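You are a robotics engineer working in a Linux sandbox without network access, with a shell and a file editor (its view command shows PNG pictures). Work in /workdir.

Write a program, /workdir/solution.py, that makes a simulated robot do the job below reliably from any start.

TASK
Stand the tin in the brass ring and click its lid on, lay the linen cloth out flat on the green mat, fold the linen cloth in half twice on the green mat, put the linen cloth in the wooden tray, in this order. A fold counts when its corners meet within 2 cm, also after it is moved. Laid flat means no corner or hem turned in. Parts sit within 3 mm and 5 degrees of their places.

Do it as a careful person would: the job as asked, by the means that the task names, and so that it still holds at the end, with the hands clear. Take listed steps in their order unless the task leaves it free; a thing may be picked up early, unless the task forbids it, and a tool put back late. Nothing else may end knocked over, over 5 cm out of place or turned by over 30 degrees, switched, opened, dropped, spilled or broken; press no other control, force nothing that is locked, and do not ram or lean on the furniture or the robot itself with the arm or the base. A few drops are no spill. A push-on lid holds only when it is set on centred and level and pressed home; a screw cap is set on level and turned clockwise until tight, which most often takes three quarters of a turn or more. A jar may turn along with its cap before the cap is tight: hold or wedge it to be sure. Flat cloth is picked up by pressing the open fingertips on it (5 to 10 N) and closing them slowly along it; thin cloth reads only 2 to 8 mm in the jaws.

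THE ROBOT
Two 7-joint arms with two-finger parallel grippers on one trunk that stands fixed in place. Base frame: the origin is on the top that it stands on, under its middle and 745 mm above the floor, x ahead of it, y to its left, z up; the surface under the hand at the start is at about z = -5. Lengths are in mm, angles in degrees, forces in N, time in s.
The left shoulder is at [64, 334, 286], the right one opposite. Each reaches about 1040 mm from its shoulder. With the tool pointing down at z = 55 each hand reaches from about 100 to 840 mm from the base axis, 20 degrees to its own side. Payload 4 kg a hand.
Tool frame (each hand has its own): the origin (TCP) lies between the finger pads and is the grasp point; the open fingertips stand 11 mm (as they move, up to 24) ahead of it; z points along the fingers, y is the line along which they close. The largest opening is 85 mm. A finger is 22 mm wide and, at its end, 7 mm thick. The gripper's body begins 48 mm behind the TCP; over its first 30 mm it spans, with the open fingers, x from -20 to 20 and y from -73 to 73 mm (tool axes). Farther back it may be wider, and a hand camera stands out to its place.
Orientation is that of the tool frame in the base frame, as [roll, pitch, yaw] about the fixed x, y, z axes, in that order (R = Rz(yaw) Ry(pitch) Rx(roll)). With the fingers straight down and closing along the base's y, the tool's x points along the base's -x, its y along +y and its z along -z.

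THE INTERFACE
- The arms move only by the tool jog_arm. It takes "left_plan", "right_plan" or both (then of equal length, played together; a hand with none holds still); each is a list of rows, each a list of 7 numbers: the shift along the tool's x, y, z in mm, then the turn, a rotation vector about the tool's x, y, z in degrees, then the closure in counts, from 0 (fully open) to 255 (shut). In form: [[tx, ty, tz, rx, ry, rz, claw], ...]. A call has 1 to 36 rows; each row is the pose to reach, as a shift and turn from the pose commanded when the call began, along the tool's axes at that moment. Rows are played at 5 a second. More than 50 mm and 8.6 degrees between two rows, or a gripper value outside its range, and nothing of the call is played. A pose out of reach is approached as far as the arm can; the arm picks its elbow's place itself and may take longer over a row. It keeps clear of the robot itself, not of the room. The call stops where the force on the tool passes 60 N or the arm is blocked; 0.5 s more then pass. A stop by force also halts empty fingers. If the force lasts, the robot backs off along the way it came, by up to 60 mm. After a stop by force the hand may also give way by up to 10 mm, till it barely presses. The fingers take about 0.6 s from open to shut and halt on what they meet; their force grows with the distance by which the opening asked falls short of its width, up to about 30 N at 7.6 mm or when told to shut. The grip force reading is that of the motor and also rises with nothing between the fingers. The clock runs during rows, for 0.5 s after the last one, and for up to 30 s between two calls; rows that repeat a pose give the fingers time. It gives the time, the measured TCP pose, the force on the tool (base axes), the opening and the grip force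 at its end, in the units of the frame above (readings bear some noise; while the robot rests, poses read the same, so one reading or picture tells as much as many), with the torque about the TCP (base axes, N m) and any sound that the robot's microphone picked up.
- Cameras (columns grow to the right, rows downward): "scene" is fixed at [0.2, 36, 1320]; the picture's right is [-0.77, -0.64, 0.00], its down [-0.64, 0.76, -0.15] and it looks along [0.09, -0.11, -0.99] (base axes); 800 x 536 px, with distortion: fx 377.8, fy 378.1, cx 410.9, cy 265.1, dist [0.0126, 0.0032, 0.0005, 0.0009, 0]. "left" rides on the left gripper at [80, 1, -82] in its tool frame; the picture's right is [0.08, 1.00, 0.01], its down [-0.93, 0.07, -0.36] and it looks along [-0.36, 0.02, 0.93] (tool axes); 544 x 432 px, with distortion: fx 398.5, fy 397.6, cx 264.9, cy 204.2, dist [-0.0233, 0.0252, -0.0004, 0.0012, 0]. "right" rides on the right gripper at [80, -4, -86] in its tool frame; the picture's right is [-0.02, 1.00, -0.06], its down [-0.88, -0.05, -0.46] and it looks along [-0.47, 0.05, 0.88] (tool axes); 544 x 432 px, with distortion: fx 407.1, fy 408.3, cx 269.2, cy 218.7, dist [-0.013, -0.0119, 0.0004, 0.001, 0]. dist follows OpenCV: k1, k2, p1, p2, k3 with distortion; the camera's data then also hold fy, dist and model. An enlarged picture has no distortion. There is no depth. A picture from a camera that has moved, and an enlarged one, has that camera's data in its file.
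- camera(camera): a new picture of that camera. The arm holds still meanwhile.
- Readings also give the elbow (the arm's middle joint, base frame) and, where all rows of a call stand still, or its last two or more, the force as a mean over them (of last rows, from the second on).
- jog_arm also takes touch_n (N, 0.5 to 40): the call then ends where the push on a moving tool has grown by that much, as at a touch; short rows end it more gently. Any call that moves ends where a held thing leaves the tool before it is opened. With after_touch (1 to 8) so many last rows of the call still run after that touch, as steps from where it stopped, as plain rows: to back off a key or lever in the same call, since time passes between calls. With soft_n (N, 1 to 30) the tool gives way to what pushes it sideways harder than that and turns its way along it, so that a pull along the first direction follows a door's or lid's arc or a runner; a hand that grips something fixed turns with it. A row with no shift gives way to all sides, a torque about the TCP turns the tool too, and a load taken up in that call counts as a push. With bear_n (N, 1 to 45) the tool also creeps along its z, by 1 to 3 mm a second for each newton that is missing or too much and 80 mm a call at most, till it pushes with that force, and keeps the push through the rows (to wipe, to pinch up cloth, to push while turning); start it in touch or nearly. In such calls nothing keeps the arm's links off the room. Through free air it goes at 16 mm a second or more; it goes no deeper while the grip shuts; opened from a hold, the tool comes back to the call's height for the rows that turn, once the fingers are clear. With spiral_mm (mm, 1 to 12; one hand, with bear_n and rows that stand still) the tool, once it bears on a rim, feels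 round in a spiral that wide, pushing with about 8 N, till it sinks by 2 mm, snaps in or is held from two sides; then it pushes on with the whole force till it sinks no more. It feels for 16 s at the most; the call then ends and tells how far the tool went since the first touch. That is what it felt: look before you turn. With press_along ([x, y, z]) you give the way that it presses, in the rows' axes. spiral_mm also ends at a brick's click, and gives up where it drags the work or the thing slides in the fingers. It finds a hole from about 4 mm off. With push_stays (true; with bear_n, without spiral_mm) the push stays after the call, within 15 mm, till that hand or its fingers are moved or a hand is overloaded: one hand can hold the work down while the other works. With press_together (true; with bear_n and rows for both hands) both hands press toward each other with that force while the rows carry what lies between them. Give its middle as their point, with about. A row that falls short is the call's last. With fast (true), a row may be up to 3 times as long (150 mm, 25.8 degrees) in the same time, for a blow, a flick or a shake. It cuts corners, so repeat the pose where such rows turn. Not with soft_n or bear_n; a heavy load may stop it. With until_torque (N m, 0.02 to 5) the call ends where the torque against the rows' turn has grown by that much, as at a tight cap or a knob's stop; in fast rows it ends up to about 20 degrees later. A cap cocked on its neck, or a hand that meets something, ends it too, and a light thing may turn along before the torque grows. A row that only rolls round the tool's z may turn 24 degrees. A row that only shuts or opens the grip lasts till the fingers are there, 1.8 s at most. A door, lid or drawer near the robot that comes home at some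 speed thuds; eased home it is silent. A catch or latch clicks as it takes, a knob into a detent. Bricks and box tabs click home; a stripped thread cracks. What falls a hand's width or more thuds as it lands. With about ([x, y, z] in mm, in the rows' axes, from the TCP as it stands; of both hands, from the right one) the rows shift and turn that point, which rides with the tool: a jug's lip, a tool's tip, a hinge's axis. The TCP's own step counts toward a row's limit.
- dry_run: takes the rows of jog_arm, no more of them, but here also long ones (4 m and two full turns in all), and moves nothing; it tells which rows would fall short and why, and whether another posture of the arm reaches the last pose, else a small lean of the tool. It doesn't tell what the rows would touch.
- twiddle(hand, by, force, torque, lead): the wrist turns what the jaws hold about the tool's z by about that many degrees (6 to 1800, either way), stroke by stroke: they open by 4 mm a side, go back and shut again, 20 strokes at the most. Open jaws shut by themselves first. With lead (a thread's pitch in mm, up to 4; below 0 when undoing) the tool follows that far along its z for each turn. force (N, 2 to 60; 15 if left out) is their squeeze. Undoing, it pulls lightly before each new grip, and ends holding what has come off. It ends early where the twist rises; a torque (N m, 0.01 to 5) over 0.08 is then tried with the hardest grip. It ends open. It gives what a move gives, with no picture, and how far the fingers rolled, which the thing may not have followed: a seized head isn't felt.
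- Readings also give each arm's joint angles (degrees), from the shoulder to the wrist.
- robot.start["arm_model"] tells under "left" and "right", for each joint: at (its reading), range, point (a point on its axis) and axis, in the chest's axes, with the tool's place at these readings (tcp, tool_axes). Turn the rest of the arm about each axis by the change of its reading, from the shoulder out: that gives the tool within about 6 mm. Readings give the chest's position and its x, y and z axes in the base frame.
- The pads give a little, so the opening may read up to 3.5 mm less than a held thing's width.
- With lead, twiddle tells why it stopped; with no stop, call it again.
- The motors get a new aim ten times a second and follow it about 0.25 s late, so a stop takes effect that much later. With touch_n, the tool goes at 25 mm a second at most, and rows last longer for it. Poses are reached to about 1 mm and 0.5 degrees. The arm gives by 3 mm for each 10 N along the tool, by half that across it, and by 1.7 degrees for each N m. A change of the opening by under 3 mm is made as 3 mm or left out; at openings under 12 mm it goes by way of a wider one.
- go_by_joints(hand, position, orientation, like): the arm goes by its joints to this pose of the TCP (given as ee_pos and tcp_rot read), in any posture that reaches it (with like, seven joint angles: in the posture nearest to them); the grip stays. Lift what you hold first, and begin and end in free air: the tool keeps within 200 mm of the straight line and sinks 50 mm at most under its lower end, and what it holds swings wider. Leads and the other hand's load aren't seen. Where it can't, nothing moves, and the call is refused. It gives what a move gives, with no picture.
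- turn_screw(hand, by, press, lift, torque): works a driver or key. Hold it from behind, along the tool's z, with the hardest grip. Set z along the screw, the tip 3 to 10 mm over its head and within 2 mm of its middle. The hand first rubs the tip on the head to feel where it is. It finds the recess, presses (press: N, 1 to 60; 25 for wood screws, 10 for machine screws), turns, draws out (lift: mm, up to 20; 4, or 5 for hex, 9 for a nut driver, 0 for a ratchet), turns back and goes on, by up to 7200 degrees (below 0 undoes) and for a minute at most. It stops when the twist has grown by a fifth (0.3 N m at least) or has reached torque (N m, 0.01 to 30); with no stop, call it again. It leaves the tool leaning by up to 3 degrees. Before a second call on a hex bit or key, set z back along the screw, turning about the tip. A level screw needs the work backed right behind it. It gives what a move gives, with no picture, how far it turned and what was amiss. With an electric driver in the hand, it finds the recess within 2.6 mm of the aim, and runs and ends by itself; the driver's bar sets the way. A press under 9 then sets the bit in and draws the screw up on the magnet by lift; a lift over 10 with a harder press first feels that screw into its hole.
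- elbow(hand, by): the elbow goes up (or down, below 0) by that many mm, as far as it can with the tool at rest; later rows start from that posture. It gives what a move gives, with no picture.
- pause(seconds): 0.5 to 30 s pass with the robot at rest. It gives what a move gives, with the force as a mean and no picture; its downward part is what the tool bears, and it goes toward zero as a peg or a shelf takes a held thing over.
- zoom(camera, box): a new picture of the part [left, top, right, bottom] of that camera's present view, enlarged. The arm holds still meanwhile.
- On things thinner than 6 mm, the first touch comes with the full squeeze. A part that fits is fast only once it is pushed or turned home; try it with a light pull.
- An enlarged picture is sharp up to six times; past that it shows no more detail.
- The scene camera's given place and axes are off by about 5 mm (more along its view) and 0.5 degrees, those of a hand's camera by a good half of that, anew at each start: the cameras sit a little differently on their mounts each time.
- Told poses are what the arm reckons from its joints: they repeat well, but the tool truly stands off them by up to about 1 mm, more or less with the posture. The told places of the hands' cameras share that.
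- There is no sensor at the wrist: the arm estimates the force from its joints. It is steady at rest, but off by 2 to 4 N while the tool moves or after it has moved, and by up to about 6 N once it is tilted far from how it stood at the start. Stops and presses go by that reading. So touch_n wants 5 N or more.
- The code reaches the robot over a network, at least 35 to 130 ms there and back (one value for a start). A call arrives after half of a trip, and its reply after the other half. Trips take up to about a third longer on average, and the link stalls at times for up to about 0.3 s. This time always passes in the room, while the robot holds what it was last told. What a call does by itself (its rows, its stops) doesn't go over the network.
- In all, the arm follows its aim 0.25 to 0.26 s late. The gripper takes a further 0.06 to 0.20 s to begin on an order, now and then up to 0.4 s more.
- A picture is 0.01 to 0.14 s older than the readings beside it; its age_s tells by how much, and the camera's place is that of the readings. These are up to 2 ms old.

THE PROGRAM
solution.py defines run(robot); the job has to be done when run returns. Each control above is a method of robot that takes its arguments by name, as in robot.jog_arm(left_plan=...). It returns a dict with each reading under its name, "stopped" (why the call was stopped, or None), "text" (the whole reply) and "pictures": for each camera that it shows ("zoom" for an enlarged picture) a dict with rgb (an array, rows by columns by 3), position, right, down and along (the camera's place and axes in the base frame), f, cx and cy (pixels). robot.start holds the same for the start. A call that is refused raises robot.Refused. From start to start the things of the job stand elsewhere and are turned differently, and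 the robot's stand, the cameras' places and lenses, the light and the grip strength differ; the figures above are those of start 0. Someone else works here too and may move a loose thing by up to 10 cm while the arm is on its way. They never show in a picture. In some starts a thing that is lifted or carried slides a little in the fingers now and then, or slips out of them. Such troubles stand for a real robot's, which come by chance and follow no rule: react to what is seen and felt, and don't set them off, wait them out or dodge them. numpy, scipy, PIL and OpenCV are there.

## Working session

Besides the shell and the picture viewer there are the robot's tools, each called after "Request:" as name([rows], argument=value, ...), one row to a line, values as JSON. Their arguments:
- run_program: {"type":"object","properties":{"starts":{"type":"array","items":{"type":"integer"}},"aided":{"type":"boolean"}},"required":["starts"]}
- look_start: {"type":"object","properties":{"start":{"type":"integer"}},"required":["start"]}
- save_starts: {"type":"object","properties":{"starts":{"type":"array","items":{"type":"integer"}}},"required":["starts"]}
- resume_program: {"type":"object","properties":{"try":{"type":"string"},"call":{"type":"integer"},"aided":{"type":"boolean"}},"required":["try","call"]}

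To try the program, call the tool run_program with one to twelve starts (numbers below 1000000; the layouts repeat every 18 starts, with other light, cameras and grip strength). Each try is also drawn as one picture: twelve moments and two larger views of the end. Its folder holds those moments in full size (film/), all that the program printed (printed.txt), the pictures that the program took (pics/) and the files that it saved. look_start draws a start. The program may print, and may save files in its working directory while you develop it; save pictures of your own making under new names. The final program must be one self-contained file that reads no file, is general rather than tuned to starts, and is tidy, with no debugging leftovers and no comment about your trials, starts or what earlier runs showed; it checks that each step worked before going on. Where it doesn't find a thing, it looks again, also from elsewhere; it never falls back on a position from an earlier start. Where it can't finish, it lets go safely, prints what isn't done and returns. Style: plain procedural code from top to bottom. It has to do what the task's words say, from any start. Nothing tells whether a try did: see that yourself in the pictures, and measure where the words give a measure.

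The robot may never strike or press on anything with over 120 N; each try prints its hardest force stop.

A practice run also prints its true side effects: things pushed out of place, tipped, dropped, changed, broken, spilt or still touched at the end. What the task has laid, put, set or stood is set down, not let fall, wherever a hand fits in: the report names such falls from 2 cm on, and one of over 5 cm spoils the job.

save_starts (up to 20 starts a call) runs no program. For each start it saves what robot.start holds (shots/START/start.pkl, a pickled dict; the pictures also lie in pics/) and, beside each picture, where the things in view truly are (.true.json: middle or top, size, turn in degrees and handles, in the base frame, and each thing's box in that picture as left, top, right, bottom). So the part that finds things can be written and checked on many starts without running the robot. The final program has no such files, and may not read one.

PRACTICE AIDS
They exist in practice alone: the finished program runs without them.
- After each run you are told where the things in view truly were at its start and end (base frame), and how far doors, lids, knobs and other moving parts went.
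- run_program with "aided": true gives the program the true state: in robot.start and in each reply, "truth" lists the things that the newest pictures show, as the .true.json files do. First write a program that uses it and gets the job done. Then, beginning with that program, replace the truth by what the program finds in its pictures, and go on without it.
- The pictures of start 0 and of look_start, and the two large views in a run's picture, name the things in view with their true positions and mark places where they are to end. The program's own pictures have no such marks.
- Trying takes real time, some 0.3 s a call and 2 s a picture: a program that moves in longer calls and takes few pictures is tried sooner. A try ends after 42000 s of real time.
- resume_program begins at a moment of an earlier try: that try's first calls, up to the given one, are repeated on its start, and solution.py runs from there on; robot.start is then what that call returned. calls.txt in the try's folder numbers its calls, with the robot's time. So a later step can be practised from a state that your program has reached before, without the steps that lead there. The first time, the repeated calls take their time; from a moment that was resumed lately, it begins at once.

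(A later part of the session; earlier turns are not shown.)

```bash
cd /workdir; cat src/y_run.py; cat src/f_fold.py
```

```text
# ---------------------------------------------------------------- the whole job

def wake_up(robot):
    S.update({'robot': robot, 'reply': robot.start, 'z0': 0., 'mount error': np.zeros(6), 'heard': '',
              'claw': {hand: claw(robot.start[hand + '_width']) for hand in HANDS},
              'pressed': {hand: 0 for hand in HANDS},
              'dice': np.random.default_rng(0), 'fetches': 0, 'crumpled': [], 'clearest': {}, 'snags': []})
    q = pose('right')
    S['mount'] = reframed(robot.start['pictures']['right'], -tool_axes(q).T @ q[:3], tool_axes(q).T)


def survey():
    survey_mat()
    calibrate_camera()
    survey_tray('ring')
    survey_edges()


def deal_with_cloth():
    survey_tray('lid on the tin')
    S['work'] = max((corners_of(*S['tray']) @ S['u']).max() + 195, FOOT['right'] @ S['u'] - 50)
    log('WORK', S['work'])
    feel_table_edge()
    fold_and_put_away()


def let_go_safely():
    """Set down what is still held and take both hands up."""
    if 'work' in S:
        put_down()
    for hand in HANDS:
        if claw(opening(hand) - 5) < S['claw'][hand]:
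            touch_down(hand, changed(hand, height=15))
            play({hand: [changed(hand, opening=opening(hand) + 16)] * 2})
        rise(hand)


def run(robot):
    robot = Counted(robot)  # dev
    wake_up(robot)
    steps = [(survey, 'finding the mat, the tray and the ring'),
             (stand_tin_in_ring, 'standing the tin in the ring'),
             (click_lid_on, 'clicking the lid on'),
             (deal_with_cloth, 'laying the cloth flat, folding it twice and putting it in the tray')]
    try:
        while steps:
            steps[0][0]()
            steps.pop(0)
    except (GiveUp, robot.Refused) as reason:
        log('GiveUp:', reason)
        print('Stopped: %s. Not done: %s.' % (reason, '; '.join(name for _, name in steps)))
        with suppress(GiveUp, robot.Refused):
            let_go_safely()


# ---------------------------------------------------------------- folding the cloth and putting it away

OVERHANG = 22  # how far an end of the cloth is put over the table's edge, to be taken there by its faces
INSET = 21  # how far from the corners of that end the hands take it
NEAT, FAIR = 7.5, 10.5  # how far the outline may be off after the second fold, and at other times
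FOUR_LAYERS = 2.2  # the jaws read more than this on the cloth folded twice

# The hands' way in the second fold, as (share of the way, height).
ARC = (.03, 30), (.2, 92), (.42, 150), (.6, 150), (.8, 98), (.94, 52), (1, 22), (1, 9)


def finger_pose(xy, height, yaw, opening, tilt, splay):
    """The pose with the front fingertip at xy. Tilt points the fingers to the rear, splay points them to the tray."""
    q = np.array([0, 0, 0, yaw, 0, 0, claw(opening)], float)
    pads = Rotation.from_euler('ZX', [yaw, tilt], degrees=True)
    axes = (pads * Rotation.from_euler('Y', splay, degrees=True)).as_matrix() @ np.diag([-1., 1., -1.])
    turned, q[4:6] = yaw_and_lean(axes)
    q[3] += wrap(turned - yaw)
    q[:3] = (lifted(xy, S['z0'] + height) + pads.apply([0, opening / 2, 11 * np.sin(np.radians(splay))])
             - axes[:, 2] * tip_ahead(opening))
    return q


def near_enough(hand, *poses):
    return all((joints := posture(hand, q)) is not None and joints[3] > 19 and joints[5] < 111 for q in poses)


def play_rows(rows):
    if play({hand: [row[hand] for row in rows] for hand in HANDS}):
        raise Mishap('a move with the cloth was stopped')


def ends_of(corners):
    """The rear and the front corners, the left one first in each pair."""
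    order = corners[np.argsort(corners @ S['v'])]
    return [two[np.argsort(-two @ S['u'])] for two in (order[:2], order[2:])]


def folded_ends(cloth, square, allowed):
    """The ends of the folded cloth. Layers that do not cover each other show in the size and shape of its outline."""
    if cloth is None:
        raise Mishap('the folded cloth was not found')
    corners, wavy, blunt = four_sides(cloth)
    rear, front = ends_of(corners)
    sizes = side_lengths(corners) if square else np.array([length(left - right) for left, right in (rear, front)])
    excess = sizes - S['side'] / 2
    log('NOTE', 'excess', excess.round(), 'wavy %.0f blunt %.0f' % (wavy, blunt.max()), 'gap', log_gap(square))
    if max(-excess.min() - 2, excess.max(), wavy + 2, blunt.max() + 1) > allowed + S['leeway']:
        raise Mishap('the folded cloth\'s corners do not meet')
    return rear, front


def check_open_corner(cloth, toward, find):
    """Where all four corners meet, the top layer has to reach the outline, and none may stand up in a slanting view."""
    corners = four_sides(cloth)[0]
    corners = np.roll(corners, -np.argmax(corners @ toward), 0)
    outward = unit(corners[0] - corners[2])
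    if top_layer_short(cloth, corners) > 13.5 + S['leeway']:
        raise Mishap('the top layer of the cloth falls short')
    log_tag('slant')
    slanting = find(look_at(corners[0] - outward * 20, 190, lean=outward * 40))
    if slanting is not None: log('NOTE', 'stands', (slanting['edge'] @ outward).max() - (cloth['edge'] @ outward).max(), 'gap', log_gap(True)); log_cloth(None)  # dev
    if slanting is not None and (slanting['edge'] @ outward).max() - (cloth['edge'] @ outward).max() > 8 + S['leeway']:
        raise Mishap('a corner of the cloth stands up')


def overhangs_of(cloth, rear, front, depth):
    """How far the folded cloth reaches beyond the table where each hand will take it, by sight and by its depth."""
    places = [spot(corner @ S['u'] - SIDE[hand] * INSET, S['table edge'] + OVERHANG)
              for hand, corner in zip(HANDS, front)]
    seen = np.array([OVERHANG + hem_beyond(cloth['picture'], xy, S['v']) for xy in places])
    told = rear @ S['v'] + depth - S['front'] - S['table edge']
    overhangs = told + np.clip(seen - told, -8, 8) / 2
    log('overhangs', dict(zip(HANDS, overhangs.round(1))), seen, told)
    return np.where(front @ S['v'] > S['front'] - 9, overhangs, 0)


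def scoop_poses(along, overhang, tilt, splay):
    """The poses by which the front finger gets below an overhanging end, those that shut the jaws, and where they do.

    A hand that can lie flat enough reaches in under the end. A steeper one pins the cloth with its rear finger and
    turns the end up against it with the front one, easing off once so that the hem cannot jam across the jaws.
    """
    def at(out, height, opening):
        return finger_pose(spot(along, S['table edge'] + out), height, heading(S['u']), opening, tilt, splay)

    cos, sin = way(tilt)
    if tilt < 38:
        flap = np.interp(tilt, [20, 30], [36, 29])
        pin, wide, touching = overhang - flap, (flap + 10) / cos, (flap - 3) / cos
        openings = np.linspace(wide, touching + 4, 3), (*np.linspace(touching, 13, 6), 20, 20, 16, 13, 0, 0)
        below, shutting = ([at(pin + w * cos, np.interp(w, [13, touching - 10, touching], [6, 8, 3]) - w * sin, w)
                            for w in part] for part in openings)
    else:
        wide, pin = 85 if tilt < 45 else 70, np.interp(tilt, [30, 55], [overhang - 26, 4])
        level, last = np.interp(tilt, [30, 55], [4 + 11 * abs(way(splay)[1]), 0]), max(4 - pin, 0) / cos
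        below = [at(out, -32, wide) for out in (overhang + 10, 4)] + [at(4, level - last * sin, wide)]
        shutting = [at(pin + min(w, last) * cos, level - min(w, last) * sin, w)
                    for w in (*np.linspace(wide, 29, 6), 25, 21, 17, 13, 0, 0)]
    return [at(overhang + 12 - 60 * cos, 110, wide), at(overhang + 11, 25, wide)] + below, shutting, pin


def edge_tilt(hand, along, overhang, splay):
    """The flattest tilt with which the hand can work at the table's edge."""
    for tilt in range(66 if hand == 'left' else 26, 7, -1):
        around, shutting, _ = scoop_poses(along, overhang, tilt, splay)
        if near_enough(hand, *around, *shutting):
            break
    return tilt


def take_at_edge(front, overhangs, splays):
    """Take all layers of the overhanging end near its two corners.

    Returns for each hand where it holds the cloth, its tilt, and the length of the flap that reaches into its jaws.
    """
    places = {hand: corner @ S['u'] - SIDE[hand] * INSET for hand, corner in zip(HANDS, front)}
    overhangs = dict(zip(HANDS, overhangs))
    tilts = {hand: edge_tilt(hand, places[hand], overhangs[hand], splays[hand]) for hand in HANDS}
    plans = {hand: scoop_poses(places[hand], overhangs[hand], tilts[hand], splays[hand]) for hand in HANDS}
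    around = [dict(zip(HANDS, both)) for both in zip(plans['left'][0], plans['right'][0])]
    log('tilts', tilts, splays)
    jump('right', around[0]['right'])
    jump('left', changed(around[0]['left'], around[0]['left'][:2] + S['u'] * 30))
    if play(in_step(around, 10, 7)):
        raise Mishap('the way round the table\'s edge was blocked')
    log_hand('under'); log_peek('right'); log_peek('left')
    if play({'left': plans['left'][1], 'right': [around[-1]['right']] * 10 + plans['right'][1]}):
        raise Mishap('the jaws were stopped at the table\'s edge')
    log_hand('taken'); log_peek('right'); log_peek('left')
    check_held()
    return ({hand: spot(places[hand], S['table edge'] + plans[hand][2]) for hand in HANDS}, tilts,
            {hand: overhangs[hand] - plans[hand][2] for hand in HANDS})


def toward_right_foot(along):
    """How much (-1 to 1) the right hand's work at the table's edge should give way along the mat for its reach."""
    off = FOOT['right'] - spot(along, 0)
    return np.clip(off @ S['u'] / 120, -1, 1) * np.interp(-off @ S['v'], [560, 615], [0, 1])


def fold_once(corners):
    """Lift the cloth by the middles of two opposite hems and lay it across the mat, one end over the table's edge."""
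    middles = (corners + np.roll(corners, -1, 0)) / 2
    left, right = middles[np.argmax(middles @ S['u']) - np.array([0, 2])]
    axis, span = heading(left - right), length(left - right) - 26
    middle = (left + right) / 2 + way(axis + 90) * 3.5  # the lower half loses a little in the fold
    axis, turns = heading(S['u']) + wrap(axis - heading(S['u'])), (0, 180)
    goals = {hand: q for hand, turn in zip(HANDS, turns)
             for q in pinch_poses(hand, middle + SIDE[hand] * way(axis) * span / 2, axis)
             if abs(q[3] - axis - turn) < 1}
    if len(goals) < 2:
        raise Mishap('the middles of the hems are out of reach')
    pinch(goals)
    half, along = S['side'] / 2, S['work'] - 84 + 55 * toward_right_foot(S['work'] - 35)
    less = np.interp(edge_tilt('right', along, OVERHANG, 0), [20, 26], [8, 6])  # a steep hand misses an end that droops
    rest = spot(along, S['table edge'] + OVERHANG - less - half)
    across = heading(S['u']) - 90 - np.degrees(less / half)

    def at(xy, angle, height):
        return pair(xy, angle, span - 2, height, turns)

    def before_rest(distance, height):
        return at(rest + way(across + 90) * distance, across, height)

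    run_up = next((d for d in range(280, 220, -10) if usable('right', before_rest(d, half - 12)['right'])), 220)
    air = rest + way(across + 90) * run_up
    carry([at(middle, axis, 30), at(middle, axis, half + 15)], 25)
    check_held()
    carry([at(middle + (air - middle) * t, axis + (across - axis) * t, half + 15) for t in np.linspace(0, 1, 9)], 25)
    log('AT air', run_up)
    grazing = (run_up, half - 12), (165, half - 30)  # the hems are brushed backward before they bear any weight
    carry([before_rest(*point) for point in (*grazing, (112, half - 65), (62, 65), (20, 25), (8, 10), (0, 6))], 18)
    check_held()
    log_hand('laid')
    let_go(across)
    log('FOLD1')
    cloth = look_at_cloth(rest + S['u'] * 65 + S['v'] * 15, 500)
    rear, front = folded_ends(cloth, False, FAIR)
    return rear, front, overhangs_of(cloth, rear, front, S['side'])


def fold_again(rear, front, overhangs):
    """Take both layers of the overhanging end by its corners and lay it on the other end."""
    half, square, give = S['side'] / 2, heading(S['u']), min(toward_right_foot(front[1] @ S['u']), 0)
    splays = {'left': 14 - 16 * give, 'right': 10 * give}
    while splays['left'] < 42 and edge_tilt('left', front[0] @ S['u'] - INSET, overhangs[0], splays['left']) < 45:
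        splays['left'] += 1
    if np.abs(overhangs - OVERHANG + [0, 4]).max() > 10:
        raise Mishap('the end of the cloth does not lie at the table\'s edge')
    held, tilts, flaps = take_at_edge(front, overhangs, splays)
    turn = wrap(heading(front.mean(0) - rear.mean(0)) + 90 - square)
    leftward, forward = way(square + turn), way(square + turn - 90)
    hems = {hand: corner - leftward * SIDE[hand] * INSET for hand, corner in zip(HANDS, rear)}
    goal = {hand: hems[hand] + leftward * 3 + forward * (flaps[hand] + 11 + 1.5 * SIDE[hand]) for hand in HANDS}

    def one(hand, t, height, opening, last_tilt):
        return finger_pose(held[hand] + (goal[hand] - held[hand]) * t, height, square + turn * t, opening,
                           np.interp(t, [0, .6], [tilts[hand], last_tilt]), splays[hand])

    last = {hand: next((tilt for tilt in range(0, 24, 2) if usable(hand, one(hand, 1.04, 9, 34, tilt))), 24)
            for hand in HANDS}

    def at(t, height, opening=0):
        return {hand: one(hand, t, min(height, half - 5 - flaps[hand]), opening, last[hand]) for hand in HANDS}

    carry([at(t, height) for t, height in ARC], 16)
    log_hand('over'); log_peek('right'); log_peek('left')
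    check_held()
    tipping_flaps = [at(1 + k / 60, 12 + 3 * k, 34) for k in range(6)]
    play_rows([at(1, 9, w) for w in (13, 20, 27, 34)] + tipping_flaps)
    lift_off()
    log('FOLD2', last)
    cloth = look_at_cloth(rear.mean(0) + S['v'] * half / 2, 380)
    rear, front = folded_ends(cloth, True, NEAT)
    if stripe_order(cloth, grown(cloth['mask'], -10)) < .65 * S['stripe order']:
        raise Mishap('a layer of the cloth was left behind in the fold')
    check_open_corner(cloth, S['u'] - S['v'], lambda picture: find_cloth(mat_view(picture)))
    return rear, front


def slide_to_edge(rear, front):
    """Slide the folded cloth under the left hand's open fingertips through a quarter turn, until its open side overhangs.

    Returns the corners at the mat's edge and how far the cloth overhangs at each.
    """
    half, middle, last = S['side'] / 2, (rear + front).mean(0) / 2, heading(S['u']) - 90
    first = last + 90 + wrap(heading(front[0] - rear[0]) - last)
    along = middle @ S['u'] + 40 - 60 * min(toward_right_foot(front[1] @ S['u']), 0)
    goal = spot(along, S['table edge'] + OVERHANG - half / 2)

    def at(t, height=0):
        angle = first + (last - first) * min(1, 1.3 * t)
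        return hold_pose('left', middle + (goal - middle) * t + way(angle) * 30, height, angle, 85)

    for _ in range(3):
        park('right')
        set_down({'left': at(0)})
        level = pose('left')[2] - at(0)[2] - 1
        if move('left', *(at(t, level) for t in np.linspace(0, 1, 20)), step=9):
            break
        log_hand('pushed %.1f' % level, 'left')
        lift_off(['left'])
        cloth = look_at_cloth(goal, 380)
        rear, front = folded_ends(cloth, False, FAIR)
        overhangs = overhangs_of(cloth, rear, front, half)
        if np.abs(overhangs - OVERHANG).max() < 8:
            return front, overhangs
        first = last + wrap(heading(rear[0] - rear[1]) - 90 - last)
        middle = rear.mean(0) + way(first) * half / 2
    raise Mishap('the folded cloth could not be slid to the table\'s edge')


def put_in_tray(front, overhangs):
    """Take the folded cloth by its open side, all four corners in one hand, and draw it in over the tray's rear rim."""
    half, square = S['side'] / 2, heading(S['u'])
    bay, angle, size = S['bay']
    angle = square + wrap(angle - square)
    ahead, rim = way(angle - 90), -size[1] / 2 - TRAY_WALL
    lines = {hand: bay + way(angle) * SIDE[hand] * (length(front[0] - front[1]) / 2 - INSET) for hand in HANDS}
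    splays, last = {'right': min(16 * toward_right_foot(front[1] @ S['u']), 0)}, {'left': 25, 'right': 0}
    for hand in ('right', 'left'):
        splays.setdefault(hand, abs(splays['right']) + 14)
        while splays[hand] < 60 and not near_enough(hand, *(
                finger_pose(lines[hand] + ahead * out, height, angle, 0, last[hand], splays[hand])
                for out, height in ((rim - 25, half + 35), (half / 2 + 5, 45)))):
            splays[hand] += 1
    held, tilts, flaps = take_at_edge(front, overhangs, splays)
    if opening('left') < FOUR_LAYERS:
        raise Mishap('not all corners came into the jaws')

    def lifting(t, height):
        return {hand: finger_pose(held[hand] - (S['v'] * 70 + S['u'] * 90 * t) * t, height - flaps[hand], square, 0,
                                  tilts[hand] * (1 - t) + last[hand] * t, splays[hand]) for hand in HANDS}

    def laying(out, height, bent=0, opening=0):
        return {hand: finger_pose(lines[hand] + ahead * (out + opening - bent * flaps[hand]),
                                  height - (1 - bent) * flaps[hand], angle, opening, last[hand], splays[hand])
                for hand in HANDS}

    carry([lifting(.15, 55), lifting(.55, half - 10), lifting(1, half + 35)], 18)
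    check_held()
    log_hand('hung'); log_peek('scene')
    carry([laying(rim - 22, half + 40)], 20)
    end = min(half / 2, size[1] / 2 - 35 + flaps['left'])
    carry([laying(rim - 22, half + 12), laying(rim + 15, half), laying(end - 30, 45, 1), laying(end, 25, 1),
           laying(end, TRAY_FLOOR + 6, 1)], 16)
    log_hand('in tray'); log_peek('left')
    check_held()
    leaving = (0, 6, 9), (0, 6, 13), (0, 8, 13), (.3, 14, 13), (.7, 20, 13), (1, 26, 13), (1, 48, 13)
    play({hand: [laying(end + on * max(flaps[hand] - 18, 0), TRAY_FLOOR + up, 1, max(opening(hand), 4) + gap)[hand]
                 for on, up, gap in leaving] for hand in HANDS})
    play(in_step([{hand: changed(hand, pose(hand)[:2] + S['u'] * 45 - S['v'] * 30, rise=90) for hand in HANDS}], 25, 7))
    park('left')
    log('TRAY'); log_tag('bay')
    cloth = find_cloth_in_bay(look_at(bay, 360))
    log_cloth(cloth)
    folded_ends(cloth, True, FAIR)
    if cloth['hidden'].mean() > .2:
        raise Mishap('the cloth lies on the tray\'s rim')
    check_open_corner(cloth, S['u'] + S['v'], find_cloth_in_bay)
    park('right')


def fold_flat(corners):
    front, overhangs = slide_to_edge(*fold_again(*fold_once(corners)))
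    survey_tray('lid on the tin')
    put_in_tray(front, overhangs)


def fold_and_put_away():
    """Fold the cloth and put it in the tray. If it comes out badly, begin again, and in time judge less strictly."""
    while True:
        corners = lay_flat()
        S['leeway'] = np.interp(S['reply']['clock'], [PATIENCE / 4, PATIENCE], [0, 5])
        try:
            return fold_flat(corners)
        except Mishap as mishap:
            log('MISHAP', mishap)
            put_down()
```

```bash
cd /workdir; cat src/e_cloth.py
```

```text
# ---------------------------------------------------------------- handling the cloth

CLOTH_SIDE = 338
PATIENCE = 12000  # the time in seconds after which the cloth is not spread again
PINCH = 42  # the opening from which the fingertips gather a ridge of cloth
HELD = .5  # the jaws read more than this with cloth in them
SIDE = {'left': 1, 'right': -1}
HAND_BALLS = np.array([[0, 0, -60, 48], [0, 35, -60, 32], [0, -35, -60, 32], [85, 0, -90, 32],
                       [55, 0, -160, 50], [0, 0, -250, 50]], float)


def hand_balls(q):
    return q[:3] + HAND_BALLS[:, :3] @ tool_axes(q).T


def usable(hand, q):
    """Whether the arm reaches the pose with its hand clear of the trunk and of both arms' feet."""
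    posts = np.array([[15, 0], FOOT['left'], FOOT['right']])
    gaps = np.linalg.norm(hand_balls(q)[:, None, :2] - posts, axis=-1) - HAND_BALLS[:, 3:]
    return gaps.min() > 58 and in_reach(hand, q)


def arms_apart(left, right):
    arms = [np.linspace(FOOT[hand], wrist(q)[:2], 25) for hand, q in zip(HANDS, (left, right))]
    gaps = np.linalg.norm(hand_balls(left)[:, None] - hand_balls(right), axis=-1) - HAND_BALLS[:, 3:] - HAND_BALLS[:, 3]
    return np.linalg.norm(arms[0][:, None] - arms[1], axis=-1).min() > 135 and gaps.min() > 25


def pinch_poses(hand, xy, yaw, opening=PINCH):
    """The usable poses with both open fingertips on the mat, for this yaw and for the opposite one."""
    poses = []
    for angle in yaw + 180 * np.arange(-3, 4):
        if abs(angle - middle_yaw(hand, xy)) < 180:
            toward = way(angle) * np.sign(way(angle) @ (FOOT[hand] - xy)) * (1 if length(xy - FOOT[hand]) < 450 else -1)
            leaning = (tip_pose(xy, 0, angle, opening, toward * slant) for slant in range(0, 25, 3))
            poses.append(next((q for q in leaning if usable(hand, q) and in_reach(hand, changed(q, rise=40))), None))
    return [q for q in poses if q is not None]


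def pair(middle, axis, span, height, turns=(0, 0), lean=0):
    """Both hands shut, span apart along the axis, the left one at its head and leaning out by `lean`."""
    return {hand: hold_pose(hand, middle + SIDE[hand] * way(axis) * span / 2, height, axis + turn,
                            lean=-way(axis) * lean * (hand == 'left')) for hand, turn in zip(HANDS, turns)}


def set_down(goals):
    """Bring the fingertips down until they touch."""
    for hand in sorted(goals, reverse=True):
        jump(hand, raised(hand, goals[hand]))
    play(in_step([{hand: changed(q, rise=up) for hand, q in goals.items()} for up in (40, 20, 8)], 25, 7))
    for hand, q in goals.items():
        touch_down(hand, q)


def gathering(hand, press=2.4):
    """Rows that press the open fingertips on the cloth and shut them along it."""
    wide = 85 - S['claw'][hand] / 3
    return [changed(hand, rise=tip_ahead(w) - tip_ahead(wide) - press, opening=w)
            for w in (wide, *np.linspace(wide, 13, 5), 0, 0)]


def pinch(goals):
    set_down(goals)
    log_hand('down', *goals)
    rows = {hand: gathering(hand) for hand in goals}
    play(rows)
    log_hand('pinch', *goals)
    if min(map(opening, goals)) < HELD:
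        play({hand: rows[hand][::-1] for hand in goals})
        raise Mishap('the fingers got no cloth')


def check_held(hands=HANDS):
    if min(map(opening, hands)) < HELD:
        raise Mishap('the cloth slipped out of a hand')


def let_go(axis, gap=18):
    """Open both hands a little and draw them off the ends of the ridge that they held."""
    play({hand: [changed(hand, opening=gap)] * 2 for hand in HANDS})
    apart = {hand: raised(hand, changed(q, q[:2] + SIDE[hand] * way(axis) * 28), q[2] - S['z0'] - 8)
             for hand, q in zip(HANDS, map(pose, HANDS))}
    play(in_step([apart, {hand: raised(hand, q) for hand, q in apart.items()}], 18, 7))


def lift_off(hands=HANDS):
    play(in_step([{hand: changed(hand, rise=up) for hand in hands} for up in (0, 3, 20)]
                 + [{hand: raised(hand, pose(hand)) for hand in hands}], 32, 7))


def drag_out(hand):
    """Hang the cloth from one hand and lay it down at full length at the place of work."""
    q = pose(hand)
    low, high = (150, 290) if hand == 'right' else (20, 220)
    yaw = np.clip(q[3], low, high)
    path = [(tip_place(q), max(q[2] - S['z0'], 50), q[3]), (spot(S['work'] - 40, -190), max(q[2], 150), yaw)]
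    path += [(spot(S['work'] + along, out), height, yaw) for along, out, height in
             ((60, -160, 460), (290, -130, 460), (220, -135, 400), (-90, -160, 60), (-135, -160, 16))]
    carry([{hand: hold_pose(hand, *point)} for point in path], 38)
    play({hand: [changed(hand, opening=50)] * 2})
    S['crumpled'] = []


def put_down():
    """After a mishap, lay down on the mat what is still held."""
    for _ in range(3):
        holding = [hand for hand in HANDS if S['claw'][hand] > 240 and opening(hand) > HELD]
        log_hand('put down')
        for hand in HANDS:
            if hand not in holding[-1:] and S['claw'][hand] > 200:
                play({hand: [changed(hand, rise=3, opening=40)] * 2})
        for hand in HANDS:
            if holding and hand != holding[-1]:
                park(hand)
        try:
            if holding:
                drag_out(holding[-1])
            return
        except Mishap:
            continue


def tray_room(xy):
    """How far a point lies outside the tray."""
    return -cv2.pointPolygonTest(np.float32(corners_of(*S['tray'])), tuple(map(float, xy)), True)


def fetch_cloth():
    """Find the cloth by its stripes, lift it clear of its neighbours by one end and take it to the place of work."""
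    park('left')
    log_tag('heap')
    places = spot(S['end'], -380), spot(S['work'], -200), S['bay'][0], spot(S['end'] - 200, -380)
    for (height, contrast), place in product(((500, .04), (380, .02)), places):
        points = find_stripes(look_at(place, height, -30), place, contrast)
        if points is not None and length(points.mean(0) - place) > 110:
            points = find_stripes(look_at(points.mean(0), height, -30), points.mean(0), contrast)
        if points is not None and len(points) > 700:
            break
    else:
        raise GiveUp('the cloth was not found')
    middle = points.mean(0)
    goal = spot(S['work'] - 80, -100) + S['dice'].normal(size=2) * 60 * S['fetches']
    S['fetches'] += 1
    for xy in points[np.argsort(np.linalg.norm(points - goal, axis=1))][20::10]:
        xy = xy + unit(middle - xy) * 14
        poses = pinch_poses('right', xy, heading(middle - xy))
        if poses and abs(tray_room(xy)) > 45:
            log('fetch', xy, middle); log_truth('linen cloth')
            grip = min(poses, key=lambda q: abs(q[3] - 220))
            pinch({'right': grip})
            upward = (xy, 60), ((xy + middle) / 2, 330)
            carry([{'right': hold_pose('right', *point, grip[3])} for point in upward], 38)
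            return drag_out('right')
    raise GiveUp('the cloth lies out of reach')


def grips_at(cloth, hand, tip, axis):
    """Pinches near a tip with both fingertips on the cloth, as (cost, pose); best is a ridge along the axis."""
    near = cloth['grid'][covered(cloth, circle(tip['at'], 70, 0)[:, :2]) & cloth['mask']]
    near = near[np.argsort(np.linalg.norm(near - tip['at'], axis=1))]
    prints = np.array([[x, y] for x in (-12, 12) for y in (-PINCH / 2 - 11, 0, PINCH / 2 + 11)])
    grips = []
    for turn in (0, 30, -30, 60, -60, 90):
        yaw = axis + turn
        fits = cloth['mask'][cells(cloth, near[:, None] + prints @ way(np.array([yaw, yaw + 90])))].all(1)
        xy = near[fits.argmax()]
        if fits.any() and min(tray_room(xy + way(yaw + 90) * y) for y in (-34, 0, 34)) > 17:
            grips += [(abs(turn) / 250 + length(xy - tip['at']) / 150 + length(q[4:6]) / 100, q)
                      for q in pinch_poses(hand, xy, yaw)]
    return grips


def hem_likeness(cloth, a, b):
    """How far the outline between two tips runs straight, and along the stripes or across them (0 to 1)."""
    count = len(cloth['edge'])
    run, first = min(((q['index'] - p['index']) % count, p['index']) for p, q in ((a, b), (b, a)))
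    straight = np.clip((length(a['at'] - b['at']) / run - .8) / .15, 0, 1)
    return cloth['with the weave'][(first + np.arange(run)) % count].mean() * straight


def can_spread(goals, turn):
    """Whether the wrists can turn far enough for the whole way over the front edge and back."""
    return all(abs(q[3] + turn - middle_yaw(hand, spot(S['work'] + SIDE[hand] * 155, out))) < 160
               for hand, q in goals.items() for out in (70, -310))


def choose_pair(cloth, tried, turn_over):
    """Pinches at the two tips that most likely are the ends of one hem, on another side than those tried in vain.

    Returns the poses, whether it looks like a whole hem, and the side of the cloth as a heading.
    """
    def trust(tip):
        crumpled = any(length(xy - tip['at']) < 75 for xy in S['crumpled'])
        return 0 if crumpled else np.interp(tip['corner'], [0, .15, 1], [.1, .8, 1])

    pairs = []
    for a, b in permutations(cloth['tips'], 2):
        apart = length(a['at'] - b['at'])
        if apart > 190:
            hem, inward = hem_likeness(cloth, a, b), leads_inward(a['at'], b['at'], cloth['middle'])
            side = heading(a['at'] - b['at']) + (-90 if inward else 90)
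            whole = hem > .5 and 295 < apart < 365 and cloth['mask'].sum() > 55000
            score = (1.2 * np.interp(hem, [.25, .55], [0, 1]) * np.interp(apart, [275, 300, 350, 375], [0, 1, 1, 0])
                     + np.interp(apart, [170, 320, 340, 460], [0, .3, .3, -1]) + .4 * hem + .8 * (trust(a) + trust(b))
                     + (-2 if turn_over else .2) * inward + whole * (.3 * inward + min(apart - 295, 28) / 30)
                     - 1.5 * sum(abs(wrap(side - other)) < 45 for other in tried) + S['dice'].normal() * .05)
            pairs.append((score, whole, side, a, b))
    best = (-99, None, False, 0)
    for score, whole, side, a, b in sorted(pairs, key=lambda entry: -entry[0]):
        axis = heading(a['at'] - b['at'])
        turn = wrap(heading(S['u']) - axis)
        if score - .4 < best[0] or abs(turn) > 135:
            continue
        grips = grips_at(cloth, 'left', a, axis), grips_at(cloth, 'right', b, axis)
        for (left_cost, left), (right_cost, right) in product(*grips):
            goals = {'left': left, 'right': right}
            twist = abs(left[3] + turn - 135) + abs(right[3] + turn - 190)
            total = score - left_cost - right_cost - abs(turn) / 500 - twist / 3000
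            if total > best[0] and can_spread(goals, turn) and arms_apart(left, right):
                best = total, goals, whole and max(abs(wrap(q[3] - axis, 180)) for q in (left, right)) < 5, side
                log_pair = (round(score, 2), round(total, 2), uv(a['at']), uv(b['at']), a['corner'], b['corner'], turn, wrap(left[3] - axis, 180), wrap(right[3] - axis, 180))
    if best[1]: log('pair', *log_pair)  # dev
    return best[1:]


def leads_inward(left, right, body):
    """Whether the cloth's body is in front of the hands once they stand side by side along the mat."""
    return cross(left - right, body - right) < 0


def shake_out(cloth):
    """Take the cloth by one tip and lay it down anew."""
    options = [(tip['corner'] + length(tip['at'] - cloth['middle']) / 200 - cost + S['dice'].normal() * .1, hand, q)
               for tip in cloth['tips'] for hand in HANDS
               for cost, q in grips_at(cloth, hand, tip, heading(tip['at'] - cloth['middle']))]
    if not options:
        return fetch_cloth()
    _, hand, q = max(options, key=lambda option: option[0])
    log('shake', hand, q)
    if hand == 'left':
        park('right')
    pinch({hand: q})
    drag_out(hand)


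def held_span():
    return length(tip_place(pose('left')) - tip_place(pose('right')))


def hang(goals):
    """Lift the cloth by two pinches and draw it gently taut between them. Returns their span and the hands' turns."""
    def pull():
        return (np.array(S['reply']['right_ft_force']) - S['reply']['left_ft_force'])[:2] @ S['u']

    pinch(goals)
    left, right = tip_place(goals['left']), tip_place(goals['right'])
    middle, span, square = (left + right) / 2, length(left - right) - 8, heading(S['u'])
    axis = square - wrap(square - heading(left - right))
    turns = [goals[hand][3] - axis for hand in HANDS]
    air = spot(S['work'], -140)
    carry([pair(middle, axis, span, 40, turns)]
          + [pair(middle + (air - middle) * t, axis + (square - axis) * t, span, 130 + 210 * min(1, 1.5 * t), turns)
             for t in np.linspace(0, 1, 7)], 40)
    pulls = [pull()]
    while span < 400 and pulls[-1] < np.median(pulls[-6:-1] or pulls) + 4:
        check_held()
        span += 8
        if play(in_step([pair(air, square, span, 340, turns)], 20, 7)):
            raise Mishap('the cloth was pulled out of a hand')
        pulls.append(pull())
    check_held()
    log('pulls', np.array(pulls))
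    return held_span() - 10, turns


def stroking(hand, reach):
    """Rows that open the shut jaws on the cloth: one fingertip holds it down while the other strokes it by `reach`."""
    q = pose(hand)
    return [changed(q, q[:2] + unit(reach) * w / 2, opening=w, rise=tip_ahead(w) - tip_ahead(0) - 1.5)
            for w in (0, *np.linspace(13, length(reach), 7))]


def smooth_ridges():
    """Stroke out the two pinched ridges toward the rear."""
    for hand in HANDS:
        touch_down(hand, changed(hand, rise=-8))
    play({hand: stroking(hand, (PINCH + 3) * (SIDE[hand] * S['u'] / 10 - S['v'])) for hand in HANDS})
    lift_off()


def lay_inward(span, turns, by_hem):
    """Let the cloth hang beyond the table's edge and draw it in over it, which wipes its trailing part flat."""
    square = heading(S['u'])
    along = max(S['work'], (corners_of(*S['tray']) @ S['u']).max() + span / 2 + 35)

    def at(out, height):
        return pair(spot(along, out), square, span, height, turns)

    last = next((out for out in range(-302, -150, 10) if all(usable(*entry) for entry in at(out, 8).items())), -150)
    rest, height = at(last, 8), 55 if by_hem or span > 330 else 110
    for hand, q in rest.items():
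        for level in pinch_poses(hand, tip_place(q) - S['v'] * PINCH / 2, q[3]):
            if by_hem and abs(level[3] - q[3]) < 1:
                rest[hand] = tip_pose(tip_place(q), 8, q[3], 0, level[4:6])
    carry([at(70, 330), at(70, height + 15), at(-100, height), at(last + 10, height), at(last - 2, 25), rest], 30)
    check_held()
    S['crumpled'] = [] if by_hem else [tip_place(q) for q in rest.values()]
    smooth_ridges() if by_hem else let_go(square, 36)


def lay_outward(span, turns, beyond):
    """Lay the cloth down toward the front and let go so far beyond the mat's edge, where the ridges fall out."""
    carry([pair(spot(S['work'], out), heading(S['u']), span, height, turns)
           for out, height in ((-305, 325), (-303, 300), (-235, 250), (beyond - 62, 45), (beyond, 14))], 26)
    S['crumpled'] = []
    let_go(heading(S['u']), 36)


def safe_overhang(cloth, goals):
    """How far beyond the mat a held side may be let go. Cloth that unfolds there would draw the rest off the table.

    Only the front side has been wiped flat before, so at any other side all that is missing may be rolled in.
    """
    missing = CLOTH_SIDE - cloth['mask'].sum() / CLOTH_SIDE
    if min(q[:2] @ S['v'] for q in goals.values()) < cloth['middle'] @ S['v']:
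        return np.clip(45 - missing, -50, 30)
    return np.interp(missing, [110, 160], [30, 5])


def spread(cloth, goals, by_hem):
    """Hang the cloth from two points and lay it down. A held hem has to lead, or it would end folded back."""
    inward = leads_inward(tip_place(goals['left']), tip_place(goals['right']), cloth['middle'])
    span, turns = hang(goals)
    by_hem = by_hem and 275 < span < 330
    log('span', span, ('I' if inward else 'O') if by_hem else 'g')
    if by_hem and not inward:
        lay_outward(span, turns, safe_overhang(cloth, goals))
    else:
        lay_inward(span, turns, by_hem)


def slide(*paths):
    """Set shut fingertips on the cloth and move each along its path of (xy, depth of press). False if out of reach.

    Fingertips that glide over the cloth go with the flat of a finger ahead, or the slit between them would catch it.
    """
    def ways(hand, path):
        for yaw in heading(S['u']) + 90 * np.arange(-2, 3):
            if path[0][1] < 1 and abs(way(yaw) @ unit(path[1][0] - path[0][0])) > .7:
                continue
            for slant in sorted(range(-24, 25, 3), key=abs):
                poses = [tip_pose(xy, -press, yaw, 0, unit(path[0][0] - FOOT[hand]) * slant)
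                         for xy, press in [(path[0][0], 0), *path]]
                if all(usable(hand, changed(q, rise=up)) for q in poses for up in (0, 40)):
                    yield poses
                    break

    plans = [dict(zip(hands, both)) for hands in permutations(HANDS) for both in product(*map(ways, hands, paths))]
    plans = [plan for plan in plans if len(plan) == 1 or all(map(arms_apart, plan['left'], plan['right']))]
    if not plans:
        log('NOTE unreachable')
        return False
    plan = min(plans, key=lambda plan: sum(length(q[4:6]) + abs(q[3] - middle_yaw(hand, q)) / 30
                                           - SIDE[hand] * q[1] / 50 for hand in plan for q in plan[hand]))
    set_down({hand: path[0] for hand, path in plan.items()})
    level = {hand: pose(hand)[2] - path[0][2] for hand, path in plan.items()}
    stopped = play(in_step([{hand: changed(path[k + 1], rise=level[hand]) for hand, path in plan.items()}
                            for k in (0, *range(len(paths[0])))], 7, 7))
    log_hand('slid', *plan)
    lift_off(plan)
    return not stopped


def drawing(xy, shift, press=1.5):
    return [(xy, press), (xy + shift, press)]


def pull_back(cloth):
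    """Slide a spread cloth that reaches over the front edge back by its rear corners. False if that cannot be done."""
    inner = cloth['grid'][grown(cloth['mask'], -17)]
    if S['crumpled'] or cloth['mask'].sum() < 55000:
        return False
    rear = (inner @ S['v']).min() - S['front']
    left, right = [inner[np.argmax(inner @ (SIDE[hand] * S['u'] - S['v']))] for hand in HANDS]
    shift = spot(S['work'], min(-336, rear - 10)) - (left + right) / 2
    if length(left - right) < 190 or rear + shift @ S['v'] < -365:
        return False
    log('pull back', uv(left), uv(right), shift @ S['v'])
    return any(slide(drawing(left, shift + (aside + 2) * S['u']), drawing(right, shift + (aside - 2) * S['u']))
               for aside in (0, -10, -20))


def pull_in(cloth):
    """Draw what hangs over the front edge up onto the mat. False if it is out of reach."""
    inner = cloth['grid'][grown(cloth['mask'], -7)]
    band = inner[inner @ S['v'] > (inner @ S['v']).max() - 40]
    left, right = (band[band @ S['u'] * side > (band @ S['u'] * side).max() - 25].mean(0) for side in (1, -1))
    log('pull in', uv(left), uv(right))
    places = (left, right) if length(left - right) > 190 else [band.mean(0)]
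    return slide(*(drawing(xy, -110 * S['v']) for xy in places))


def skew_of(corners):
    return length(corners[0] - corners[2]) - length(corners[1] - corners[3])


def stroke_out(corners, end, other):
    """Hold a hem down and stroke lightly along it and off its end. That pulls it taut and turns its corner out."""
    along = unit(corners[other] - corners[end])
    corner = corners[end] + 17 * way(heading(along) + 90) * np.sign(cross(along, corners.mean(0) - corners[end]))
    beyond = min(17, tray_room(corner) - 17)
    log('smooth', uv(corners[end]), uv(corners[other]))
    return slide(drawing(corner + along * 95, -along * (95 + beyond), .3), drawing(corner + along * 280, 0, 6))


def square_up(corners, skew):
    """Draw the ends of the shorter diagonal apart."""
    a, b = corners[[1, 3]] if skew > 0 else corners[[0, 2]]
    pull = unit(a - b) * (abs(skew) / 4 + 5)
    log('square', skew)
    return slide(drawing(a - unit(pull) * 45, pull, 5), drawing(b + unit(pull) * 45, -pull, 5))


def smooth(cloth, done):
    """Work on the worst fault of a nearly flat cloth that is not in the list of those done. False if none is left."""
    corners, wavy, blunt = four_sides(cloth)
    tips = tips_of(cloth, corners)
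    if cloth['mask'].sum() < 99000 or wavy > 20 or blunt.max() > 25:
        return False
    strokes = []
    for end, step in product(range(4), (1, 3)):
        other = (end + step) % 4
        along, slack = unit(corners[other] - corners[end]), CLOTH_SIDE - length(tips[other] - tips[end])
        name = [round((heading(d) - heading(S['u'])) / 45) % 8 for d in (along, corners[end] - cloth['middle'])]
        if name not in done and (blunt[end] > 5 or slack > 9):
            strokes.append((2 * blunt[end] + slack + (tips[end] - corners[end]) @ along, name, end, other))
    for _, name, end, other in sorted(strokes, reverse=True):
        done.append(name)
        if stroke_out(corners, end, other):
            return True
    if abs(skew_of(tips)) < 6 or blunt.max() > 9 or done.count('square') > 2:
        return False
    done.append('square')
    return square_up(corners, skew_of(tips))


def unevenness(cloth):
    """How far the cloth is from a full square on the open mat. Below 1, no corner or hem is turned in."""
    corners, wavy, blunt = four_sides(cloth)
    tips = tips_of(cloth, corners)
    slack = CLOTH_SIDE - side_lengths(tips).min()
    hidden = sum(tray_room(xy) > 12 for xy in cloth['edge'][cloth['hidden']])
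    return max(wavy / 9, blunt.max() / 6.5, slack / 13, abs(skew_of(tips)) / 9, hidden / 15)


def lay_flat():
    """Spread the cloth again and again, from other sides when that gains nothing, and smooth it until it lies flat.

    Each time that it comes out nearly flat, a little more of what is left is put down to its own size and waves.
    If a corner stays tucked under, the cloth is turned over, so that the corner can be stroked out.
    """
    widest, tried, smoothed, nearly_flat = 0, [], [], 0
    while S['reply']['clock'] < PATIENCE:
        try:
            cloth = look_at_cloth(spot(S['work'], -200), 570)
            if cloth is None:
                fetch_cloth()
                continue
            area = cloth['mask'].sum()
            in_front = cloth['edge'] @ S['v'] > S['front'] - 12
            overhanging = (cloth['hidden'] & in_front).sum()
            if (cloth['hidden'] & ~in_front).mean() > .15 and area < 55000:
                fetch_cloth()
                continue
            if overhanging >= 15 and pull_back(cloth):
                continue
            if overhanging > 110 and pull_in(cloth):
                continue
            if smooth(cloth, smoothed):
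                continue
            if unevenness(cloth) < min(1 + nearly_flat / 12, 1.6):
                corners = four_sides(cloth)[0]
                S['side'] = side_lengths(corners).mean()
                S['stripe order'] = stripe_order(cloth, grown(cloth['mask'], -10))
                return corners
            if not .55 * widest < area < widest + 4000:
                widest, tried = area, []
            nearly_flat, smoothed = nearly_flat + (area > 104000), []
            turn_over = area > 104000 and nearly_flat % 3 == 2 and four_sides(cloth)[2].max() > 11
            goals, by_hem, side = choose_pair(cloth, tried, turn_over)
            if goals and len(tried) < (12 if widest > 104000 else 7 if by_hem else 4):
                tried = [] if turn_over else tried + [side]
                spread(cloth, goals, by_hem and not turn_over)
            else:
                widest, tried = 0, []
                shake_out(cloth)
        except Mishap as mishap:
            log('MISHAP', mishap)
            put_down()
    raise GiveUp('the cloth could not be laid flat and folded neatly in time')
```

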